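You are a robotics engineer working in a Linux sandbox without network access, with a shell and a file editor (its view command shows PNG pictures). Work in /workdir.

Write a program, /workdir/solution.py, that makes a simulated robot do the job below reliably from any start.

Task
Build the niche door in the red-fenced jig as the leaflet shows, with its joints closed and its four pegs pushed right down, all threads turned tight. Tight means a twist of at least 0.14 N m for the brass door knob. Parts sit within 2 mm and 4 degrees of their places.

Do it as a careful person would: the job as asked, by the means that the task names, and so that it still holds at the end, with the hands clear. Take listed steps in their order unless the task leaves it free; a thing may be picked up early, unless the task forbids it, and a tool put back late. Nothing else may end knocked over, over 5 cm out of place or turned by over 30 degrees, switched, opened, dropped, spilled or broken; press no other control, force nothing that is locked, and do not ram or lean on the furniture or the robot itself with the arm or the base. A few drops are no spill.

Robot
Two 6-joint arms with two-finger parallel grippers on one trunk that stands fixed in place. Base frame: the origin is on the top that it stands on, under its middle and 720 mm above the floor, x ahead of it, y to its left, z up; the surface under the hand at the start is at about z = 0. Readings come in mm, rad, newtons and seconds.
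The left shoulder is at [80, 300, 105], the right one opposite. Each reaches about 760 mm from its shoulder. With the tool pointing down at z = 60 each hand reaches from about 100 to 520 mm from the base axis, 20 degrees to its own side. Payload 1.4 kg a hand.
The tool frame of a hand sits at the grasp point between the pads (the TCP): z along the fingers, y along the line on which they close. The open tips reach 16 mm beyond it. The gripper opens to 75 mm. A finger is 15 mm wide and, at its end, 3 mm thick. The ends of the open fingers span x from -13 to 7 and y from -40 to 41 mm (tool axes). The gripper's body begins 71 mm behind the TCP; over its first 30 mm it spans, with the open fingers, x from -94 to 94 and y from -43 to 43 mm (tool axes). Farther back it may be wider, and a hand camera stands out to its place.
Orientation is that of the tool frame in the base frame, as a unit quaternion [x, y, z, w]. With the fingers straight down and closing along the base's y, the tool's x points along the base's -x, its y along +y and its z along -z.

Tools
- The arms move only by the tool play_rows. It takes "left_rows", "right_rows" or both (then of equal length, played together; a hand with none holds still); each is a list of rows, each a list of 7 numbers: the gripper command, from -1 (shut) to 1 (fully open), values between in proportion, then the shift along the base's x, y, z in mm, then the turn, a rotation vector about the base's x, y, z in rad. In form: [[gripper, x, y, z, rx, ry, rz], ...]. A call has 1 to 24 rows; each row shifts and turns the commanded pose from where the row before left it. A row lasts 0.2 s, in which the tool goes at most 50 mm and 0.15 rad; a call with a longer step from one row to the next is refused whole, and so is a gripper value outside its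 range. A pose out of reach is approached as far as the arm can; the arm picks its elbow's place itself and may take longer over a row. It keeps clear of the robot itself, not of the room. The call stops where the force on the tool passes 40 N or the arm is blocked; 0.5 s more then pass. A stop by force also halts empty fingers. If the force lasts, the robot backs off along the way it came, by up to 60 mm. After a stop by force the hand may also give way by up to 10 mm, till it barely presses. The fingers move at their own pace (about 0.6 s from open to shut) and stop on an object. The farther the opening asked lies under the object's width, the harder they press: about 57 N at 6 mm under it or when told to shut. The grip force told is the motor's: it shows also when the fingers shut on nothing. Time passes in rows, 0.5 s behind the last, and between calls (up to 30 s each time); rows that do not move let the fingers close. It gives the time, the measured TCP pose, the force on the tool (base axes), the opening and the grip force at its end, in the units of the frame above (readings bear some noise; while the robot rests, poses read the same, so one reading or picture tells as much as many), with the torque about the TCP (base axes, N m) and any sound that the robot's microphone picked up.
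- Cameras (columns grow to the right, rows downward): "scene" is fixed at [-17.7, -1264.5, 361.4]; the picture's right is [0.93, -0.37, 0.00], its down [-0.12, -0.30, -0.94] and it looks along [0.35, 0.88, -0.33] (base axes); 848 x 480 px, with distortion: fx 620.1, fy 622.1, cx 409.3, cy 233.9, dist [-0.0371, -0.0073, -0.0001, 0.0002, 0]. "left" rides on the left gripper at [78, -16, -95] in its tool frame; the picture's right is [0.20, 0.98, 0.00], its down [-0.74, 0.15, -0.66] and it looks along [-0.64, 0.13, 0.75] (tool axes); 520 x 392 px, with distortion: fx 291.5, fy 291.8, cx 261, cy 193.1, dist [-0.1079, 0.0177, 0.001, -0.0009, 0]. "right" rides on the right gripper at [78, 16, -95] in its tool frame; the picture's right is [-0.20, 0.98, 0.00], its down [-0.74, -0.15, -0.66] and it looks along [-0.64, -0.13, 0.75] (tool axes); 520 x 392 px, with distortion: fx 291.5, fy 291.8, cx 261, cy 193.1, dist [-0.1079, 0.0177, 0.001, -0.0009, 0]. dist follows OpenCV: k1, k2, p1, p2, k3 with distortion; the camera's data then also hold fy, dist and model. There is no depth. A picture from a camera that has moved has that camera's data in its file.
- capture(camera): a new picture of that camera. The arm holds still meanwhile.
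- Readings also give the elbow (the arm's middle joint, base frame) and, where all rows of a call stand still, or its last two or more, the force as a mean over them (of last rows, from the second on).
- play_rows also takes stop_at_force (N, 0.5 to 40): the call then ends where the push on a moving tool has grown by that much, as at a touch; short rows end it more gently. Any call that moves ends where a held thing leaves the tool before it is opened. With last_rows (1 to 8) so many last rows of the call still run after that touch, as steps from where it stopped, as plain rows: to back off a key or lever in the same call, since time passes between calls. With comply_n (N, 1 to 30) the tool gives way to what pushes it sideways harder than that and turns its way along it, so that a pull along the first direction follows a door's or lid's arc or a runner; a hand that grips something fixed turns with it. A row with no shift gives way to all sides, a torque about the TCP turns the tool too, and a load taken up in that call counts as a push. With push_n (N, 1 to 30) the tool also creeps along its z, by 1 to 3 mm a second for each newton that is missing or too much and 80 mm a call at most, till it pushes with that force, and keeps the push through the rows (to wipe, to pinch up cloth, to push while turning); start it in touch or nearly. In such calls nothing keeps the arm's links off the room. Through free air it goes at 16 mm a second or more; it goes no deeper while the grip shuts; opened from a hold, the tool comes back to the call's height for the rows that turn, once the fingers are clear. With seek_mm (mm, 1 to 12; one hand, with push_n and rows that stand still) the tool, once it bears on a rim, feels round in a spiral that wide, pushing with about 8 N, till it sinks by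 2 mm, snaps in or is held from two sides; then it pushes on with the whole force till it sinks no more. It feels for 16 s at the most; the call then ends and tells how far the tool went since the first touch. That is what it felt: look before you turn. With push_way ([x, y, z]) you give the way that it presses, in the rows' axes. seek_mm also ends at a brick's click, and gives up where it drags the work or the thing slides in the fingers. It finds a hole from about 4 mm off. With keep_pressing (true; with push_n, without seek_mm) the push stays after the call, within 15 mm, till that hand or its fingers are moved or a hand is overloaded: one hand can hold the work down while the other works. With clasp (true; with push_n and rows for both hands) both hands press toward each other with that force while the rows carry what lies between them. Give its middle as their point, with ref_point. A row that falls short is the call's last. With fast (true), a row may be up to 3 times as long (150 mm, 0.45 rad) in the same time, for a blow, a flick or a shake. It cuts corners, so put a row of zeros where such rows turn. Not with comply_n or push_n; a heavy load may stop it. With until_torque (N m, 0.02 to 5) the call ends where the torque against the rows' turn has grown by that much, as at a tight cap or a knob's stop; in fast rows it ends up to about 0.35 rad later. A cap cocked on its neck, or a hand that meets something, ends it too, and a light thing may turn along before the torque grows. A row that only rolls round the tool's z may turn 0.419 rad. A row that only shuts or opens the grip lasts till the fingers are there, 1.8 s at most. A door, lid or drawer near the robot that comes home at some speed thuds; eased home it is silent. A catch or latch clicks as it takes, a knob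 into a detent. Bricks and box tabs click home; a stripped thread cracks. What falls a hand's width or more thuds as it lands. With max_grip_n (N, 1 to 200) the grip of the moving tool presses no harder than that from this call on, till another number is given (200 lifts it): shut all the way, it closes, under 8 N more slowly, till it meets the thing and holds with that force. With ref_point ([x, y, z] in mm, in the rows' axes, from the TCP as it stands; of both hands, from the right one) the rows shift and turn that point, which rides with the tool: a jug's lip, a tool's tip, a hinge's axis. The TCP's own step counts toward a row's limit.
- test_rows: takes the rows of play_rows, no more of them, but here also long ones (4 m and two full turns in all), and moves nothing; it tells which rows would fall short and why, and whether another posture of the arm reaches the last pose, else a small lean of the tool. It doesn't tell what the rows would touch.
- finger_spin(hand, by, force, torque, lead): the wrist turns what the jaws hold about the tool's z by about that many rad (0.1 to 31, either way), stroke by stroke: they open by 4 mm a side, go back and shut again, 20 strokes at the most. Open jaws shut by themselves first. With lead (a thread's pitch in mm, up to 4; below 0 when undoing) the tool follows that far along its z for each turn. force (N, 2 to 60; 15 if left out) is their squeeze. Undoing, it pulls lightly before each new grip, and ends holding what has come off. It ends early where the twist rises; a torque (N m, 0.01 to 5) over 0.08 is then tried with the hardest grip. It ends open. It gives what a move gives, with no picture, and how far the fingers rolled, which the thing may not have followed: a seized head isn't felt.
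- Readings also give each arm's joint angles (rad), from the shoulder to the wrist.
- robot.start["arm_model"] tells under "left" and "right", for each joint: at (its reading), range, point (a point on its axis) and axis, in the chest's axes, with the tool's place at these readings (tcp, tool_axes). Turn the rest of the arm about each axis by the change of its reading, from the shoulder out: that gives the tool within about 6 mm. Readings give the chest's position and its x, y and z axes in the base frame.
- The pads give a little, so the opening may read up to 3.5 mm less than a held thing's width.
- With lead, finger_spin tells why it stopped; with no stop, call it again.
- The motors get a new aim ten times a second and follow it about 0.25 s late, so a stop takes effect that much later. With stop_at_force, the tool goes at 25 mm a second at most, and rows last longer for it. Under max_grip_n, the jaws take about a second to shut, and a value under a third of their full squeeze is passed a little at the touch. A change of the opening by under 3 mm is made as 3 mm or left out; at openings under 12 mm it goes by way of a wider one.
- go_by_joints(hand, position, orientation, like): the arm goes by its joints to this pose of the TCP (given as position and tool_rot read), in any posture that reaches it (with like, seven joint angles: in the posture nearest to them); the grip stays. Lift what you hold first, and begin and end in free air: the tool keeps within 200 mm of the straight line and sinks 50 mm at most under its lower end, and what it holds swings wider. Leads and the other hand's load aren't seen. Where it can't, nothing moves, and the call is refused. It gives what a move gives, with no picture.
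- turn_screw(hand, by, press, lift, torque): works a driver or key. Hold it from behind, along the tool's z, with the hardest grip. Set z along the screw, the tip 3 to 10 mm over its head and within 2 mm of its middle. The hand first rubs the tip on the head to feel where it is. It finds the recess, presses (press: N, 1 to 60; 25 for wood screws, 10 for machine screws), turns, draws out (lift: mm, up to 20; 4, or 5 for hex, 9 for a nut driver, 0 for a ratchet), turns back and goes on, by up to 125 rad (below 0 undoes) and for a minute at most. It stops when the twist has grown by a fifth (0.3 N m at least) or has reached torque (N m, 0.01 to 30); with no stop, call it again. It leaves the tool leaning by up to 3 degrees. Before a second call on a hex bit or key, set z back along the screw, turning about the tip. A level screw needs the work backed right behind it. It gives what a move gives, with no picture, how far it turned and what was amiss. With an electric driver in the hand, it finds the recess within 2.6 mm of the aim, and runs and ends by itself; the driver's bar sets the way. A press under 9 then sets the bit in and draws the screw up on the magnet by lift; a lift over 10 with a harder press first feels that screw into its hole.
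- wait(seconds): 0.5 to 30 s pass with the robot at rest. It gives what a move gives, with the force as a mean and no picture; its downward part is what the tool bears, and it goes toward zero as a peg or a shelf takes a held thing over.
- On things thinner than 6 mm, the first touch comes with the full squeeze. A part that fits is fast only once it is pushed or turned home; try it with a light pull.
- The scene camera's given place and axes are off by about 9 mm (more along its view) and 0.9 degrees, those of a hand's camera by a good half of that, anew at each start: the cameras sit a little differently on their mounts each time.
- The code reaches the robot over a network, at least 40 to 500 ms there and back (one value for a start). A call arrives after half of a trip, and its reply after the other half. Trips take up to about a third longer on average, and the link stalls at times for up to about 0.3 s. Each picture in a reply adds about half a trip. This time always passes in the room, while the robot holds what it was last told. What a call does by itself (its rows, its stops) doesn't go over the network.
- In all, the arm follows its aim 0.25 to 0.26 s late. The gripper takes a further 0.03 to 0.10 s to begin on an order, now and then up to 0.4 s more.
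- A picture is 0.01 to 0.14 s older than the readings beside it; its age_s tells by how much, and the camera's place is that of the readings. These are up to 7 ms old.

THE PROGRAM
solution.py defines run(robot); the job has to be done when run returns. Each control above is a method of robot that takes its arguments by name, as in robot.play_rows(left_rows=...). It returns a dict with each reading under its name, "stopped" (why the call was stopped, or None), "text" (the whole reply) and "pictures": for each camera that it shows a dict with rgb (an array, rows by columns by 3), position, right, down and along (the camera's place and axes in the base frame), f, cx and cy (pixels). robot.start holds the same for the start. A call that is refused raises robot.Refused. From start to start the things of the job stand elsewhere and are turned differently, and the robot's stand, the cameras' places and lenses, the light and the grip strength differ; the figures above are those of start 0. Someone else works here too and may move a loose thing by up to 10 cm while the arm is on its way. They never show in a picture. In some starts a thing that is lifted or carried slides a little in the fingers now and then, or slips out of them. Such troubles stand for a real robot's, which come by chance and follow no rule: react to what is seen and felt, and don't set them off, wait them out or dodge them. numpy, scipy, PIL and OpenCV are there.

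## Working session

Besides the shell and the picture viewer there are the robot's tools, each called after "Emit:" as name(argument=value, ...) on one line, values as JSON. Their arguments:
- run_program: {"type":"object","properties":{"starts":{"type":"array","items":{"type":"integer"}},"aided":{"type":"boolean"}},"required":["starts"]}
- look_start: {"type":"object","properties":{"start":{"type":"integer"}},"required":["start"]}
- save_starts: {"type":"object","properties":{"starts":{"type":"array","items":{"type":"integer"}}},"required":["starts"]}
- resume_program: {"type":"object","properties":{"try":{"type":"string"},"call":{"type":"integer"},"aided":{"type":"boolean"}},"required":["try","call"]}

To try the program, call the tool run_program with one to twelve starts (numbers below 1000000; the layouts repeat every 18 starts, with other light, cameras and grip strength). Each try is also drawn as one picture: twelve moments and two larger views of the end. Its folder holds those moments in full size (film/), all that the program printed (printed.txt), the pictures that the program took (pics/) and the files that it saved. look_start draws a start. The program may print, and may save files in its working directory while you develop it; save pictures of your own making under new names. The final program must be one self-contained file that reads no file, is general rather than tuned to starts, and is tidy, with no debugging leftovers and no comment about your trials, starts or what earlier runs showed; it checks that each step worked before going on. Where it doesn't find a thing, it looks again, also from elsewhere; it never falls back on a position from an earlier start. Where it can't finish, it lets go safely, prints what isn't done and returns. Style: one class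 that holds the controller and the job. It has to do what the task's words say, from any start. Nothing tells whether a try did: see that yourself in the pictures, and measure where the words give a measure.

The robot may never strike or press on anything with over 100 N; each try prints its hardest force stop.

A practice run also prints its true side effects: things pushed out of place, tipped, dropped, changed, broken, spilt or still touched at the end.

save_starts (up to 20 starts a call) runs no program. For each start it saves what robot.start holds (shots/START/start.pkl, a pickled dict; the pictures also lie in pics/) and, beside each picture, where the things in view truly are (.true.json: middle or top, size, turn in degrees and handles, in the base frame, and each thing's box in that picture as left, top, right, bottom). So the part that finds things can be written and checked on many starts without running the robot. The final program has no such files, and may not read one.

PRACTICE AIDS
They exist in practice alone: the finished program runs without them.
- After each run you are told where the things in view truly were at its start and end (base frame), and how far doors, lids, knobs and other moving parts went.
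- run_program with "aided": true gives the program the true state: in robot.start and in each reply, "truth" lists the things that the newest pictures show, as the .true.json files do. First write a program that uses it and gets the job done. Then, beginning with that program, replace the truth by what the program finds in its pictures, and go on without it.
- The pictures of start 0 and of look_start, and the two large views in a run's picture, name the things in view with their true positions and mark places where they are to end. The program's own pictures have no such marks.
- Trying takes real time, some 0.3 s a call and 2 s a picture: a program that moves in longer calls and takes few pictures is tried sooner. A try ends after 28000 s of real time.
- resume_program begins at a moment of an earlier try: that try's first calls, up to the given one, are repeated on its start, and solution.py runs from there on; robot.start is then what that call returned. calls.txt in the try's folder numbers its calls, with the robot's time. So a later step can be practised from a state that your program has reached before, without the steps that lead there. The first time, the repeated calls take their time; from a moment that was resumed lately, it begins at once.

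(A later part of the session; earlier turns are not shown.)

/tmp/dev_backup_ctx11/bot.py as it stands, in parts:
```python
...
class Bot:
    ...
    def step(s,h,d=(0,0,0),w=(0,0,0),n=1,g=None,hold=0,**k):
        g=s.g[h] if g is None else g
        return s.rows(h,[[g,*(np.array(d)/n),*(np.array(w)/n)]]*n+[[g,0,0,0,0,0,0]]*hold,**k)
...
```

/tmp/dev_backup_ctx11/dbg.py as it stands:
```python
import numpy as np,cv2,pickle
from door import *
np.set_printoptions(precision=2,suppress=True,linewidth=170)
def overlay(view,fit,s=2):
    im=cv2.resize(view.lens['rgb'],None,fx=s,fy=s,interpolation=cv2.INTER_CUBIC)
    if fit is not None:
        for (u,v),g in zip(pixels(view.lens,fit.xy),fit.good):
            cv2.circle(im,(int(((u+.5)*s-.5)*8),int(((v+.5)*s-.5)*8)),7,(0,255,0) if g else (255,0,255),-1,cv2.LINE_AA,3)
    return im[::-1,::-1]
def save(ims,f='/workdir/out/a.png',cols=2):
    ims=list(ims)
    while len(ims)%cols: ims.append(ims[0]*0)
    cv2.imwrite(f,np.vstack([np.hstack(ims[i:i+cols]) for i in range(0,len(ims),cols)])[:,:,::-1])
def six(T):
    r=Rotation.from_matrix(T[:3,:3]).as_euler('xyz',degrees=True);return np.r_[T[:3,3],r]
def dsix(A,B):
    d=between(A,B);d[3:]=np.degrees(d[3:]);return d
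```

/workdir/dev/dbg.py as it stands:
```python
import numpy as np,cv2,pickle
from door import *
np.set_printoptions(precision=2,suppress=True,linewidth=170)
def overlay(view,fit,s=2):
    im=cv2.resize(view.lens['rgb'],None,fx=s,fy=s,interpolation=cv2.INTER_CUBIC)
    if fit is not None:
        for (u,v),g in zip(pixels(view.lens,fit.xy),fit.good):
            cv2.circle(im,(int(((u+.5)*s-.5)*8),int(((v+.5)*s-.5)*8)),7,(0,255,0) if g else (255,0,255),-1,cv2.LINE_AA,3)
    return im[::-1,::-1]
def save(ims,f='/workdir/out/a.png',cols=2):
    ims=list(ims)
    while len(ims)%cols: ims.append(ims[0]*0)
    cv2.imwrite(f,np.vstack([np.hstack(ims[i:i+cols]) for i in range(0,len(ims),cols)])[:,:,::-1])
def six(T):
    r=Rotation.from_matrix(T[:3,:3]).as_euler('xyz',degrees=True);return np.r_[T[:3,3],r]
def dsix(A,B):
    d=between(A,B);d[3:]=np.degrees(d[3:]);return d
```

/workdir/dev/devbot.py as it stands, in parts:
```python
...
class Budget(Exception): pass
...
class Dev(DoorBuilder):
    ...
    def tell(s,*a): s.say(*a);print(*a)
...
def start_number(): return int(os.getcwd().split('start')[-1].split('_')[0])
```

```bash
cd /workdir; ls runs/037_start68/pics | head -130 | tr '\n' ' '; cat runs/037_start68/pics/$(ls runs/037_start68/pics | grep json | sed -n 30p) | head -c 900; echo; sed -n 1,200p dev/devbot.py | cut -c1-260
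```

```text
000_left.json 000_left.png 000_right.json 000_right.png 000_scene.json 000_scene.png 006_left.json 006_left.png 008_left.json 008_left.png 011_left.json 011_left.png 013_left.json 013_left.png 016_left.json 016_left.png 018_left.json 018_left.png 021_left.json 021_left.png 023_left.json 023_left.png 026_left.json 026_left.png 028_left.json 028_left.png 031_left.json 031_left.png 034_right.json 034_right.png 037_right.json 037_right.png 039_right.json 039_right.png 042_right.json 042_right.png 044_right.json 044_right.png 047_right.json 047_right.png 049_right.json 049_right.png 052_right.json 052_right.png 054_right.json 054_right.png 057_right.json 057_right.png 059_right.json 059_right.png 063_right.json 063_right.png 066_right.json 066_right.png 078_right.json 078_right.png 080_right.json 080_right.png 087_left.json 087_left.png 090_left.json 090_left.png 097_right.json 097_right.png 099_right.json 099_right.png 102_right.json 102_right.png 105_right.json 105_right.png 109_right.json 109_right.png 111_right.json 111_right.png 113_right.json 113_right.png 117_right.json 117_right.png 120_right.json 120_right.png 124_right.json 124_right.png 131_right.json 131_right.png 136_right.json 136_right.png 155_right.json 155_right.png 159_right.json 159_right.png 166_right.json 166_right.png 168_right.json 168_right.png 171_right.json 171_right.png 174_right.json 174_right.png 180_right.json 180_right.png 182_right.json 182_right.png 199_right.json 199_right.png 202_right.json 202_right.png 204_right.json 204_right.png 206_right.json 206_right.png 209_right.json 209_right.png 215_right.json 215_right.png 218_right.json 218_right.png 335_right.json 335_right.png 337_right.json 337_right.png 339_right.json 339_right.png 341_right.json 341_right.png 344_right.json 344_right.png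 439_right.json 439_right.png 441_right.json 441_right.png {"position": [303.8, -0.1, 147.0], "right": [0.7845, 0.6057, -0.133], "down": [0.2096, -0.057, 0.9761], "along": [0.5836, -0.7937, -0.1717], "f": 291.5, "cx": 261.0, "cy": 193.1, "fy": 291.8, "dist": [-0.1079, 0.0177, 0.001, -0.0009, 0], "model": "radial", "age_s": 0.03}
"""dev subclass: logging, overlays, checkpoints, truth-based finding"""
import sys,os,time,json,traceback,copy
from dbg import *
import door
class Budget(Exception): pass
class Proxy:
    first,budget=0,1300
    def __init__(s,robot,bot=None): s.r=robot;s.n=0;s.log=open('log.txt','a',buffering=1);s.truth={};s.t0=time.time()
    def __getattr__(s,name):
        f=getattr(s.r,name)
        if name in('start','Refused'): return f
        def call(**k):
            if s.n-s.first>s.budget or time.time()-s.t0>7000: raise Budget('call budget')
            r=f(**k);s.n+=1
            o={a:b for a,b in k.items() if not a.endswith('_rows')};h=k.get('hand') or k.get('camera') or('left' if 'left_rows' in k else 'right')
            if name=='play_rows':
                R=np.array(k[h+'_rows']);d=R[:,1:].sum(0);d[3:]*=57.3
                s.log.write(f"#{s.n} t{r['clock']:.1f} {h[0]} n{len(R)} g{R[-1,0]:.2f} d{d} {o or ''} -> {np.array(r[h+'_position'])} F{np.array(r[h+'_ft_force'])} w{r[h+'_grip_width']} {r['stopped'] or ''}\n")
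            elif name!='capture': s.log.write(f"#{s.n} {name} {o} {r['text'][:600]}\n")
            s.last=r
            if name!='capture': pickle.dump((s.n,name,k,{a:b for a,b in r.items() if a not in('pictures','truth')}),open('calls.pkl','ab'))
            if r.get('truth'): s.lasttruth=r['truth'];pickle.dump((s.n,r['truth']),open('truths.pkl','ab'))
            return r
        return call
def truth_pose(t):
    k=t['name'];c=t['centre'];z=t['foot_top_z'][0]
    if 'leaflet' in k: return flat(c[0],c[1],0,t['yaw']+90)@pose((-96,0,0))
    return flat(c[0],c[1],z,t['yaw']+(0 if 'rail' in k or 'peg' in k or 'knob' in k else 90)+(180 if 'stile' in k and 0 else 0))
class Dev(DoorBuilder):
    def __init__(s,robot):
        super().__init__(Proxy(robot));s.np=0;pickle.dump({k:({h:v[h] for h in HANDS} if k=='pictures' else v) for k,v in robot.start.items()},open('start.pkl','wb'))
    def say(s,*a): s.robot.log.write(' '.join(map(str,a))+'\n')
    def tell(s,*a): s.say(*a);print(*a)
    def accept(s,fit): super().accept(fit);s.lastfit=fit
    def fit(s,view,bodies,seeds=1,guess=None):
        f=super().fit(view,bodies,seeds,guess);s.tried=f
        if f is not None and (f.shares.min()<.5): s.say('      weak',[(b.kind,int(c),round(float(x),2)) for b,c,x in zip(f.bodies,f.counts,f.shares) if x<.5])
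        return f
    def capture(s,hand):
        v=super().capture(hand);s.np+=1;v.n=s.robot.n
        pickle.dump((hand,v.lens,{k:x for k,x in v.reading.items() if k.startswith(hand)}),open(f'v{v.n:03d}.pkl','wb'));return v
    def study(s,view,seeds=1):
        if not hasattr(view,'n'): view.n=0
        s.lastfit=s.tried=None;s.take_reading(view.hand,view.reading);T0=s.tool(view.hand);out=super().study(view,seeds);f=s.lastfit or s.tried
        n=getattr(view,'n',0);cv2.imwrite(f'o{n:03d}.jpg',overlay(view,f,1.5)[:,:,::-1])
        if s.lastfit: pickle.dump((f.poses,[b.kind for b in f.bodies],f.shares,view.free>0,[(b.kind,s.where(b)) for b in s.known() if not any(b is x for x in f.bodies)]),open(f'f{n:03d}.pkl','wb'))
        s.say(f'#{n} look',view.hand[0],'dtool',dsix(T0,s.tool(view.hand)),[(b.kind[:4],int(c),round(float(x),2)) for b,c,x in zip(f.bodies,f.counts,f.shares)] if s.lastfit else 'NOFIT')
        return out
    def rel(s,body): return six(inv(s.jig.T)@s.where(body))
    def plan(s,*a,**k):
        t=time.time();p=super().plan(*a,**k)
        if p: s.say('plan',p.part.kind,six(p.part.T)[[0,1,2,5]],p.hand,'cost',round(p.cost,1),'goal',p.goal,'rest',None if p.rest is None else six(p.rest)[[0,1,2,5]],'take',six(p.way@p.hold@about(1,180)),round(time.time()-t,1),'s')
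        return p
    def checkpoint(s,step):
        name=step.name.replace(' ','').replace('dooragainstthebackfence','end')+('_%d'%step.tries if step.tries else '')
        d={k:v for k,v in s.__dict__.items() if k not in('robot','lastfit','tried','steps','troubles','survey')};d['state']=[(t.part,t.tries) for t in s.steps];pickle.dump((s.robot.n,d),open(f'cp_{name}.pkl','wb'));s.say('checkpoint',name,'call',s.robot.n)
    @classmethod
    def resume(cls,robot,path):
        s=cls.__new__(cls);n,d=pickle.load(open(path,'rb'));s.__dict__.update(d);s.robot=Proxy(robot);s.robot.n=s.robot.first=n
        for b in s.bodies:
            if b.kind in SHAPES: b.shape=SHAPES[b.kind]
            b.last=getattr(b,'last',None)
        for a in s.arms.values(): a.aim=None;a.balked=getattr(a,'balked',[])
        s.troubles=(RuntimeError,robot.Refused);s.steps=s.leaflet_steps()
        if 'state' in d:
            for t,(p,k) in zip(s.steps,d['state']): t.part,t.tries=p,k
        else:
            s.grooved.fitted=False
            for t in s.steps:
                if t.name in d['done']: t.part=min([p for p in t.parts if p.fitted],key=lambda p:size(s.offset(p,t.place)[:2]))
        s.survey=lambda:None
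        s.note({**robot.start,'stopped':None});return s
    def search(s,part):
        s.tell('search',part.kind,six(s.where(part))[:3].round());super().search(part);s.tell('found',six(part.T).round())
    def check_hold(s,hand,part):
        T=part.T;r=super().check_hold(hand,part);d=dsix(T,part.T)
        (s.tell if not r or size(d[:3])>3 or size(d[3:])>3 else s.say)('hold',part.kind,r,d.round(1));return r
class Clumsy(Dev):
    '''drops what it carries: plan = {kind: number of drops}'''
    drops={};slip=False;rng=np.random.default_rng(int(time.time()));bias=.75
    def travel(s,hand,target):
        p=s.held(hand);s.slip=bool(p) and s.drops.get(p.kind,0)>0 and getattr(p,'n',0)<s.each
        try: super().travel(hand,target)
        finally: s.slip=False
    each=1
    def play(s,hand,steps,**o):
        if not s.slip or len(steps)<7: return super().play(hand,steps,**o)
        s.slip=False;p=s.held(hand);s.drops[p.kind]-=1;p.n=getattr(p,'n',0)+1
        at=carry(inv(s.door()),s.where(p)[:3,3]+np.cumsum(np.array(steps)[:,:3],0));ks=np.arange(3,len(steps)-1)
        over=[k for k in ks if abs(at[k-1,0])<135 and -230<at[k-1,1]<50]
        k=s.rng.choice(over if over and s.rng.random()<s.bias else ks);first=max(k-18,0)
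        if first: super().play(hand,steps[:first])
        g=min(1,(WIDTHS[p.kind]+14)/37.5-1);rows=[[-1,*map(float,x)] for x in steps[first:k]]+[[g,*map(float,x)] for x in steps[k:k+2]]+[[-1,0,0,0,0,0,0]]*4
        s.note(s.robot.play_rows(**{hand+'_rows':rows}));s.arms[hand].aim=None
        t=[t for t in getattr(s.robot,'lasttruth',[]) if p.kind.split()[0] in t['name']];t=min(t,key=lambda t:size(np.array(t['centre'][:2])-s.where(p)[:2,3])) if t else None
        raise RuntimeError(f"DROP {p.kind} w{s.arms[hand].opening} "+(f"{t['centre']} yaw {t['yaw']} tilt {t['tilt']}" if t else ''))
def start_number(): return int(os.getcwd().split('start')[-1].split('_')[0])
```

```bash
cd /workdir; cat > dev/mont.py <<'E'
import sys,glob,cv2,numpy as np
d=sys.argv[1];ims=[]
for n in sys.argv[2:]:
    f=glob.glob(f'/workdir/runs/{d}/pics/{int(n):03d}_*.png')[-1];im=cv2.imread(f)[:392,:520];cv2.putText(im,n,(5,20),0,.7,(0,255,255),2);ims.append(im)
while len(ims)%3: ims.append(ims[0]*0)
cv2.imwrite('/workdir/out/a.png',np.vstack([np.hstack(ims[i:i+3]) for i in range(0,len(ims),3)]))
E
python dev/mont.py 037_start68 63 66 78 80 97 99 102 105 109 111 113 117; cat runs/037_start68/printed.txt | head; sed -n 60,135p runs/037_start68/calls.txt | tr '\n' ';' | sed 's/play_rows/p/g;s/capture/C/g'
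```

```text
Trying again: the right arm was stopped: stopped in row 5 (right hand): the held thing left the tool; the commanded pose is now the measured one.
Giving up: the step 'slat 1' keeps failing.
Not done: slat 1, slat 2, slat 3, studded stile, peg 1, peg 2, peg 3, peg 4, knob, door against the back fence.
60 133.2 s p;61 137.5 s p;62 137.6 s C;63 141.7 s p;64 141.8 s C;65 147.4 s p;66 151.6 s p;67 157.0 s p;68 161.0 s p;69 161.2 s C;70 171.6 s p;71 171.7 s C;72 181.3 s p;73 185.7 s p;74 191.6 s p;75 193.0 s p;76 193.1 s C;77 197.9 s p;78 198.0 s C;79 202.5 s p;80 202.7 s C;81 208.2 s p;82 211.2 s p;83 211.3 s C;84 227.0 s p;85 229.2 s p;86 229.3 s C;87 234.1 s p;88 234.2 s C;89 238.7 s p;90 238.9 s C;91 244.4 s p;92 247.4 s p;93 247.6 s C;94 260.6 s p;95 260.6 s C;96 261.9 s p;97 262.7 s p;98 264.0 s p;99 264.1 s C;100 265.1 s p;101 266.6 s p;102 267.6 s p;103 273.1 s p;104 275.1 s p;105 275.2 s C;106 277.0 s p;107 277.8 s p;108 278.6 s p;109 279.5 s p;110 279.6 s C;111 280.6 s p;112 281.4 s p;113 282.6 s p;114 283.9 s p;115 285.3 s p;116 286.7 s p;117 288.2 s p;118 289.4 s p;119 290.2 s p;120 291.3 s p;121 292.3 s p;122 294.1 s p;123 295.1 s p;124 296.1 s p;125 297.6 s p;126 299.0 s p;127 300.6 s p;128 300.8 s C;129 307.5 s p;130 308.5 s p;131 308.6 s C;132 310.0 s p;133 311.4 s p;134 312.5 s p;135 314.1 s p;
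```

View /workdir/out/a.png

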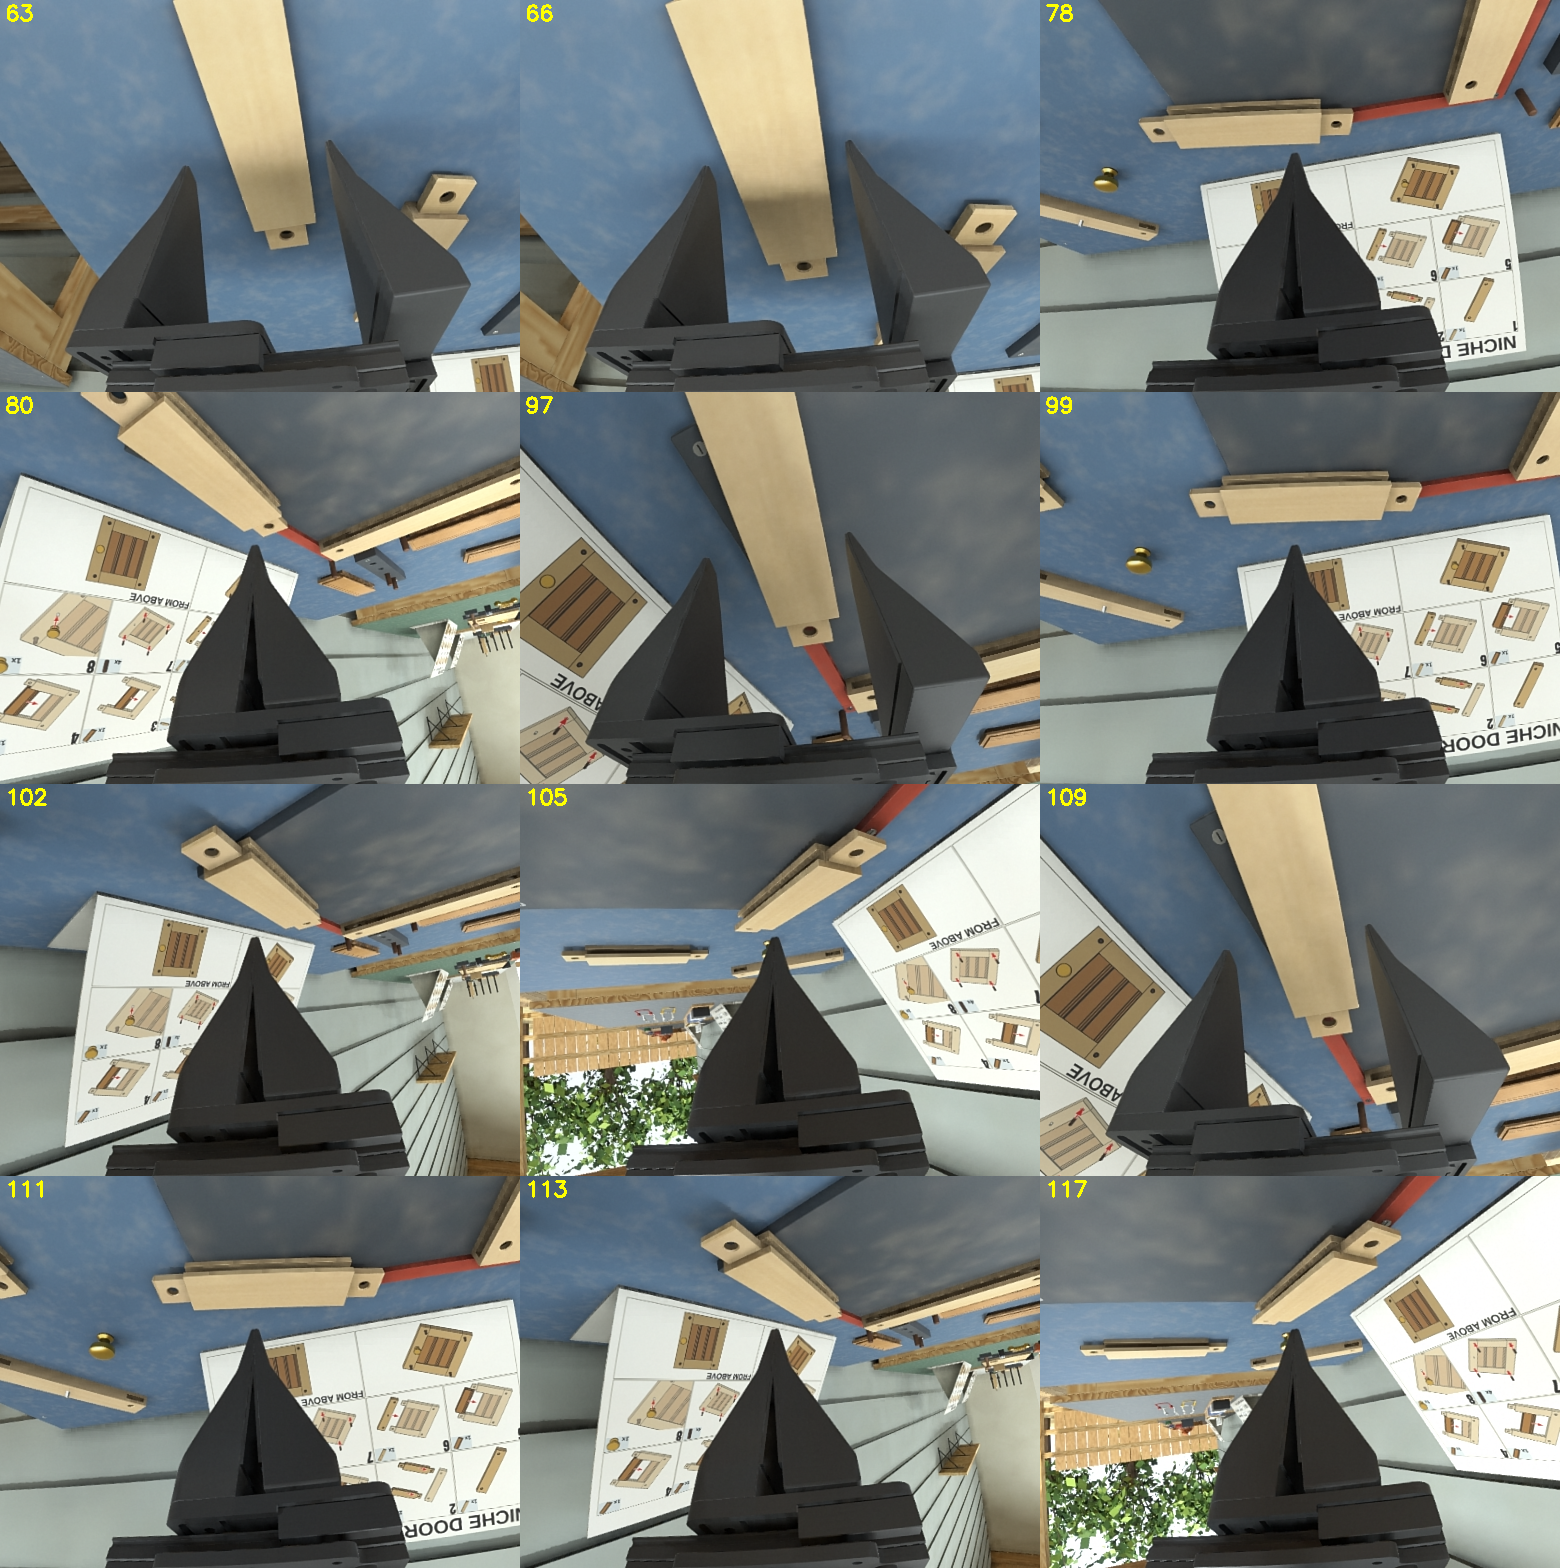

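```bash
cd /workdir; cp solution.py /tmp/solution_v037.py; cat > solution.py <<'E'
import sys
sys.path.insert(0,'/workdir/dev')
from devbot import *
class Short(Dev):
    def checkpoint(s,step):
        super().checkpoint(step)
        if start_number()==68 and step.name=='slat 1': raise Budget('enough')
def run(robot):
    b=Short(robot)
    try: b.run()
    except Exception: b.tell(traceback.format_exc()[-300:])
E
python dev/mont.py 037_start57 $(ls runs/037_start57/pics/*.png | sed 's/.*\///;s/_.*//' | tail -42 | head -12 | tr '\n' ' ')
```

```text
(no output)
```

Emit:
run_program(starts=[68,57], aided=true)

```text
start 68: the program ran to its end; ended at 258 s after 135 calls; force stops 0; side effects: none; picture: runs/038_start68/film.png
truly, at the start (base frame, mm): studded door stile middle [592.0, -640.0, 15.0], turned -58.0 degrees; door rail middle [296.0, -534.0, 10.0], turned -6.0 degrees; door rail middle [149.0, -655.0, 10.0], turned 9.0 degrees; beadboard slat middle [288.0, 52.0, 8.0], turned -93.0 degrees; beadboard slat middle [530.0, 160.0, 8.0], turned -177.0 degrees; beadboard slat middle [223.0, 228.0, 8.0], turned 81.0 degrees; walnut peg middle [440.0, 175.0, 24.0], turned -90.0 degrees; walnut peg middle [440.0, 135.0, 24.0], turned -90.0 degrees; walnut peg middle [373.0, -1.0, 18.0], turned -12.0 degrees; brass door knob middle [506.0, -512.0, 14.0], turned -107.0 degrees; grooved door stile middle [340.0, -67.0, 22.0], turned -90.0 degrees
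truly, at the end (base frame, mm): studded door stile middle [592.0, -640.0, 15.0], turned -58.0 degrees; door rail middle [443.0, -165.0, 22.0], turned 91.0 degrees; door rail middle [236.0, -164.0, 22.0], turned -90.0 degrees; beadboard slat middle [288.0, 52.0, 8.0], turned -93.0 degrees; beadboard slat middle [530.0, 160.0, 8.0], turned -177.0 degrees; beadboard slat middle [223.0, 228.0, 8.0], turned 81.0 degrees; walnut peg middle [440.0, 175.0, 24.0], turned -90.0 degrees; walnut peg middle [440.0, 135.0, 24.0], turned -90.0 degrees; walnut peg middle [494.0, 9.0, 18.0], turned 78.0 degrees; walnut peg middle [373.0, -1.0, 18.0], turned -12.0 degrees; brass door knob middle [506.0, -512.0, 14.0], turned -107.0 degrees; grooved door stile middle [339.0, -67.0, 22.0], turned -90.0 degrees
Trying again: the right arm was stopped: stopped in row 8 (right hand): the held thing left the tool; the commanded pose is now the measured one.
search rail [ 295. -434.   49.]
found [ 297. -446.    0.   -0.   -0.  108.]
hold rail True [-3.9 -0.  -1.9  0.   1.5  0.6]
dev/door.py", line 1942, in build
    self.checkpoint(step)
    ~~~~~~~~~~~~~~~^^^^^^
  File "solution.py", line 7, in checkpoint
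    if start_number()==68 and step.name=='slat 1': raise Budget('enough')
                                                   ^^^^^^^^^^^^^^^^^^^^^^
devbot.Budget: enough

start 57: the program ran to its end; ended at 1899 s after 897 calls; force stops 0; side effects: none; picture: runs/038_start57/film.png
truly, at the start (base frame, mm): studded door stile middle [276.0, -418.0, 15.0], turned -93.0 degrees; door rail middle [354.0, -502.0, 10.0], turned -2.0 degrees; door rail middle [224.0, -613.0, 10.0], turned -4.0 degrees; beadboard slat middle [237.0, 65.0, 8.0], turned -95.0 degrees; beadboard slat middle [212.0, 207.0, 8.0], turned 137.0 degrees; beadboard slat middle [436.0, 256.0, 8.0], turned 103.0 degrees; walnut peg middle [465.0, 179.0, 18.0], turned 77.0 degrees; walnut peg middle [379.0, 152.0, 18.0], turned -87.0 degrees; walnut peg middle [411.0, 107.0, 18.0], turned -24.0 degrees; walnut peg middle [512.0, 51.0, 18.0], turned 135.0 degrees; brass door knob middle [407.0, -649.0, 14.0], turned -68.0 degrees; grooved door stile middle [340.0, -67.0, 22.0], turned -90.0 degrees
truly, at the end (base frame, mm): studded door stile middle [340.0, -262.0, 27.0], turned -90.0 degrees; door rail middle [442.0, -164.0, 22.0], turned 90.0 degrees; door rail middle [237.0, -164.0, 22.0], turned -90.0 degrees; beadboard slat middle [340.0, -112.0, 20.0], turned -90.0 degrees; beadboard slat middle [340.0, -162.0, 20.0], turned -90.0 degrees; beadboard slat middle [340.0, -211.0, 20.0], turned -90.0 degrees; walnut peg middle [236.0, -255.0, 32.0], turned -10.0 degrees; walnut peg middle [236.0, -73.0, 32.0], turned 86.0 degrees; walnut peg middle [444.0, -74.0, 32.0], turned -75.0 degrees; walnut peg middle [443.0, -255.0, 32.0], turned 105.0 degrees; brass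 door knob middle [340.0, -262.0, 45.0], turned -30.0 degrees; grooved door stile middle [340.0, -67.0, 22.0], turned -90.0 degrees
Trying again: the right arm was stopped: stopped in row 4 (right hand): the held thing left the tool; the commanded pose is now the measured one.
search rail [ 231. -602.   61.]
found [ 221. -613.    0.   -0.    0.   -5.]
Trying again: the left arm was stopped: stopped in row 8 (left hand): the held thing left the tool; the commanded pose is now the measured one.
search slat [411. 203.  65.]
found [ 426.  229.    6.   13.   -0. -166.]
tight [ 0.06  0.05  0.29 -0.01  0.22  0.55] idle 0.05 strokes 9
The door is built.
```

View /workdir/out/a.png

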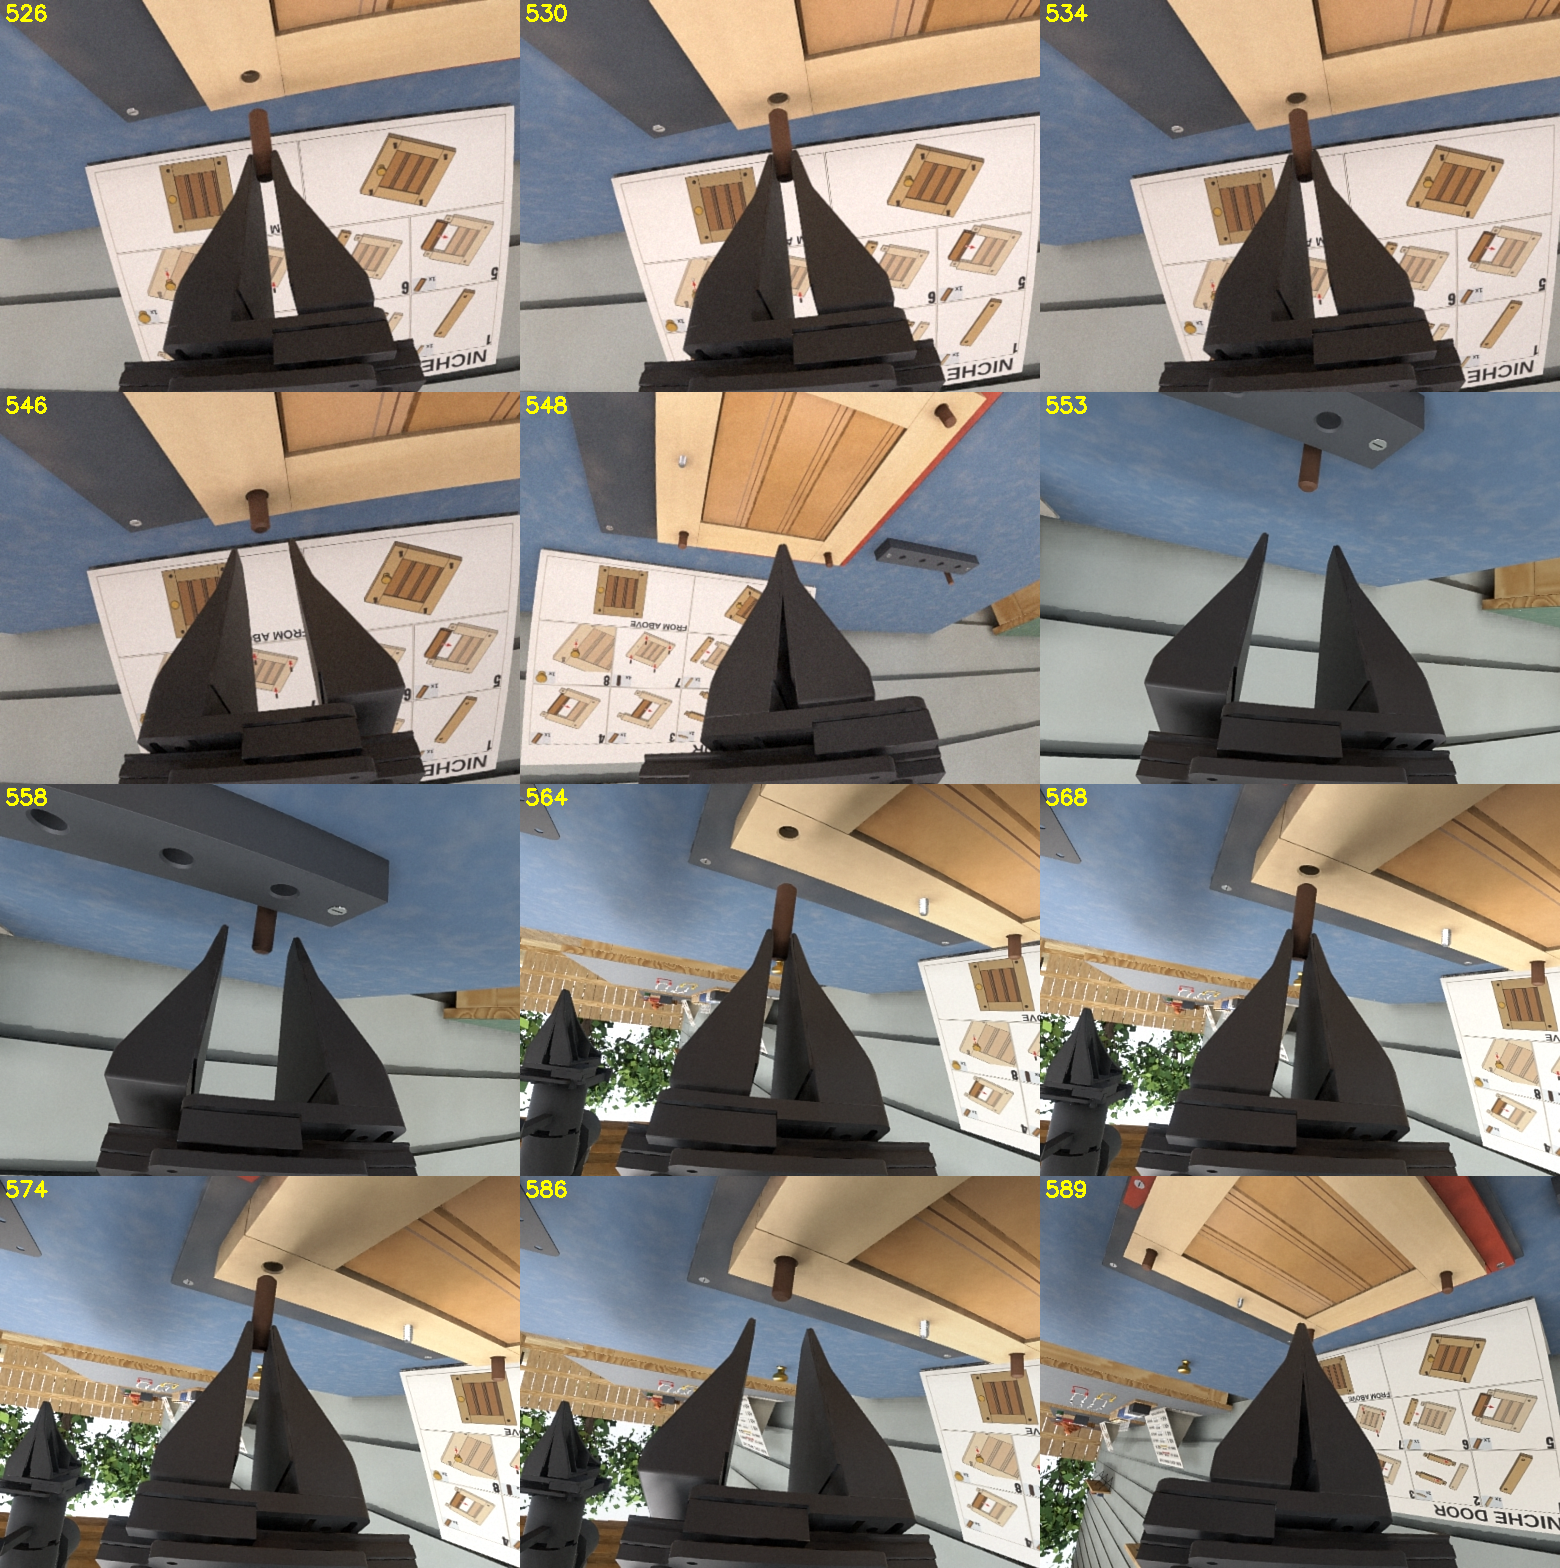

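```bash
cd /workdir; ls runs/037_start57/pics/*.png | sed 's/.*\///' | tail -31 | tr '\n' ' '; python dev/mont.py 037_start57 $(ls runs/037_start57/pics/*.png | sed 's/.*\///;s/_.*//' | tail -30 | head -9 | tr '\n' ' ')
```

```text
589_left.png 591_left.png 596_right.png 598_right.png 601_right.png 611_right.png 614_right.png 617_right.png 622_left.png 626_right.png 628_right.png 632_right.png 637_left.png 641_right.png 643_right.png 646_right.png 652_left.png 656_right.png 658_right.png 661_right.png 667_left.png 671_right.png 673_right.png 676_right.png 681_left.png 686_right.png 688_right.png 691_right.png 696_left.png 700_right.png 702_right.png 
```

View /workdir/out/a.png

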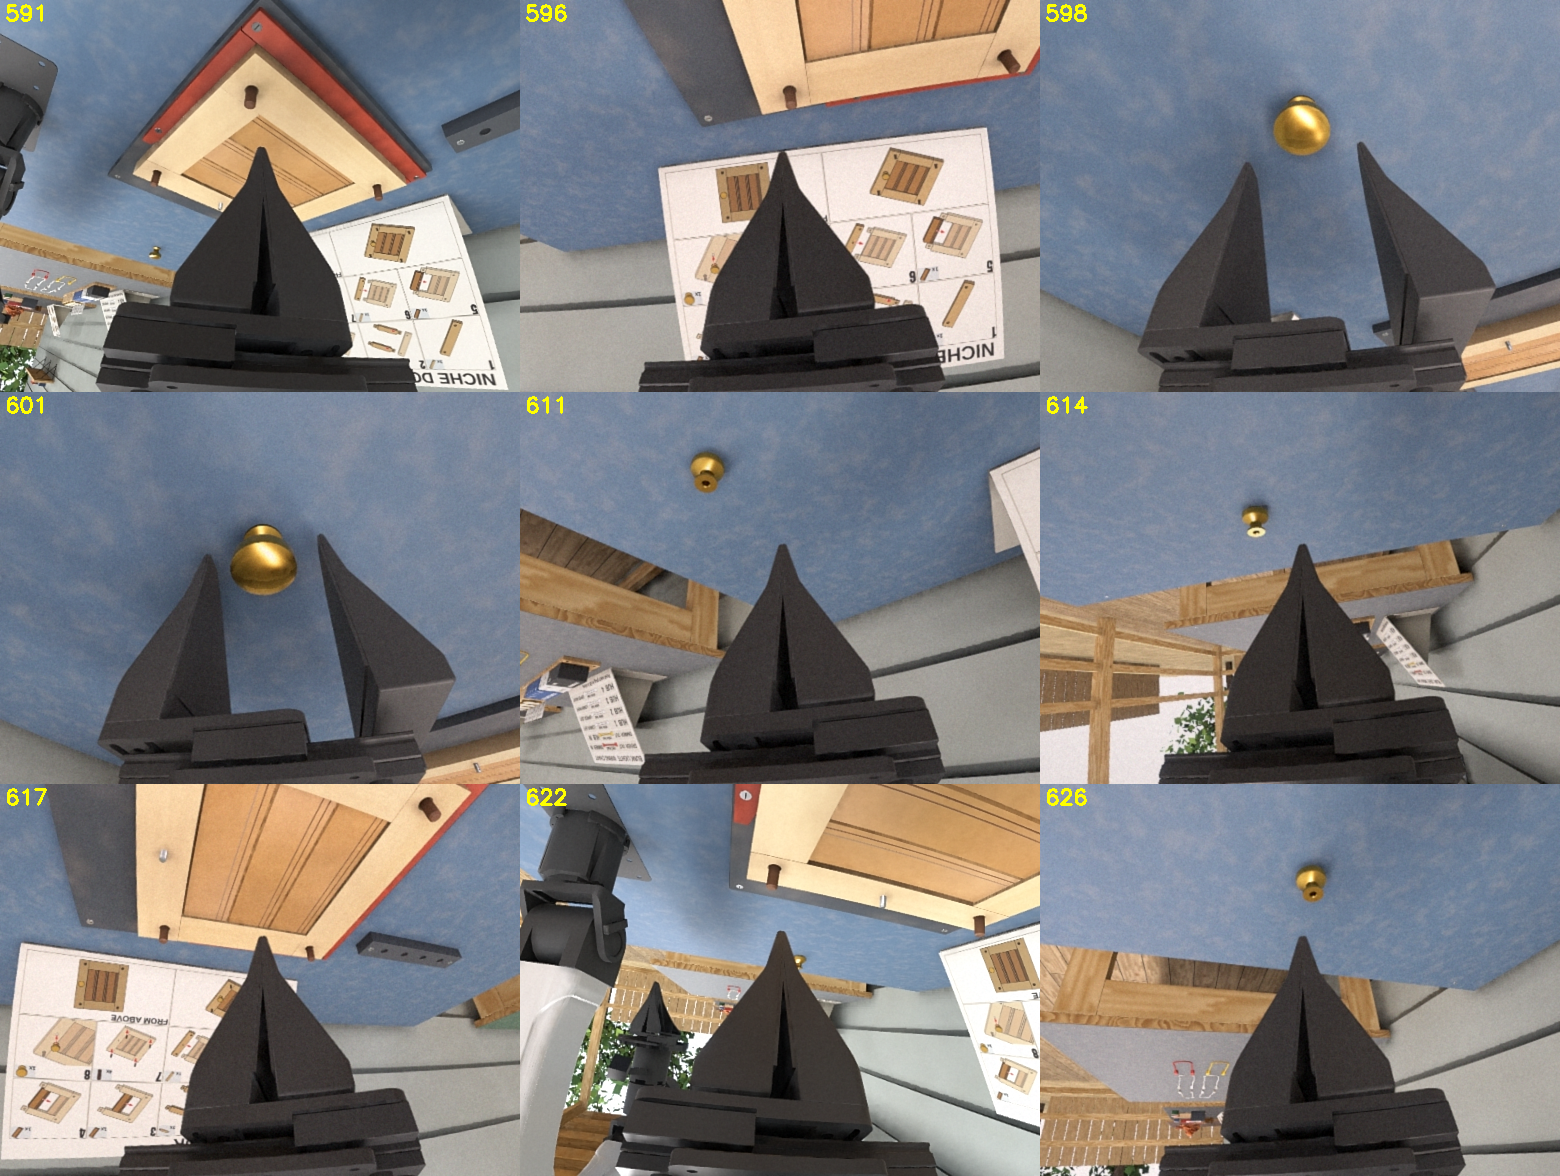

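```bash
cd /workdir; cat dev/t23.py | cut -c1-250; cat dev/dbg.py | head -40 | cut -c1-220; ls runs/038_start68 | grep -v "^[ovf][0-9]" | tr '\n' ' '; cat runs/037_start68/pics/078_right.json; echo; cat runs/037_start68/pics/000_right.json; python dev/mont.py 037_start68 87 90 120 124 131 136 155 159 166
```

```text
"""t23.py RUN CP lastxyzyaw views...: offline search for the held (lost) part"""
from t9 import *
b,view=cp(sys.argv[1],sys.argv[2]);p=next(p for p in b.known() if p.holder)
p.last=b.where(p);print('last',six(p.last));p.T=p.holder=None
b.debug_guess=lambda g,t:print('  guess',g.kind,round(g.score,2),g.centre.round(),len(g.poses),'->',six(t.T).round(1),np.round(t.support))
w=b.weigh
def weigh(kind,T,o,ws):
    r=w(kind,T,o,ws)
    if os.environ.get("V"): print("     ",six(T).round(),"->",six(r.T).round(1),np.round(r.support),len(ws))
    return r
b.weigh=weigh
t=time.time();b.examine([view(int(k)) for k in sys.argv[3:]]);print(p.T is not None and six(p.T),time.time()-t)
import numpy as np,cv2,pickle
from door import *
np.set_printoptions(precision=2,suppress=True,linewidth=170)
def overlay(view,fit,s=2):
    im=cv2.resize(view.lens['rgb'],None,fx=s,fy=s,interpolation=cv2.INTER_CUBIC)
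    if fit is not None:
        for (u,v),g in zip(pixels(view.lens,fit.xy),fit.good):
            cv2.circle(im,(int(((u+.5)*s-.5)*8),int(((v+.5)*s-.5)*8)),7,(0,255,0) if g else (255,0,255),-1,cv2.LINE_AA,3)
    return im[::-1,::-1]
def save(ims,f='/workdir/out/a.png',cols=2):
    ims=list(ims)
    while len(ims)%cols: ims.append(ims[0]*0)
    cv2.imwrite(f,np.vstack([np.hstack(ims[i:i+cols]) for i in range(0,len(ims),cols)])[:,:,::-1])
def six(T):
    r=Rotation.from_matrix(T[:3,:3]).as_euler('xyz',degrees=True);return np.r_[T[:3,3],r]
def dsix(A,B):
    d=between(A,B);d[3:]=np.degrees(d[3:]);return d
calls.pkl calls.txt cp_rail1.pkl cp_rail2.pkl cp_rail2_1.pkl cp_slat1.pkl film film.png log.txt pics printed.txt solution.py start.pkl truths.pkl {"position": [241.6, -216.9, 228.1], "right": [0.1635, 0.9822, 0.0932], "down": [0.4787, -0.1616, 0.863], "along": [0.8627, -0.0965, -0.4965], "f": 291.5, "cx": 261.0, "cy": 193.1, "fy": 291.8, "dist": [-0.1079, 0.0177, 0.001, -0.0009, 0], "model": "radial", "age_s": 0.019}
{"position": [88.5, -521.1, 214.8], "right": [0.2021, 0.9793, -0.0113], "down": [0.7397, -0.1451, 0.6571], "along": [0.6419, -0.1412, -0.7536], "f": 291.5, "cx": 261.0, "cy": 193.1, "fy": 291.8, "dist": [-0.1079, 0.0177, 0.001, -0.0009, 0], "model": "radial", "age_s": 0.026}
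```

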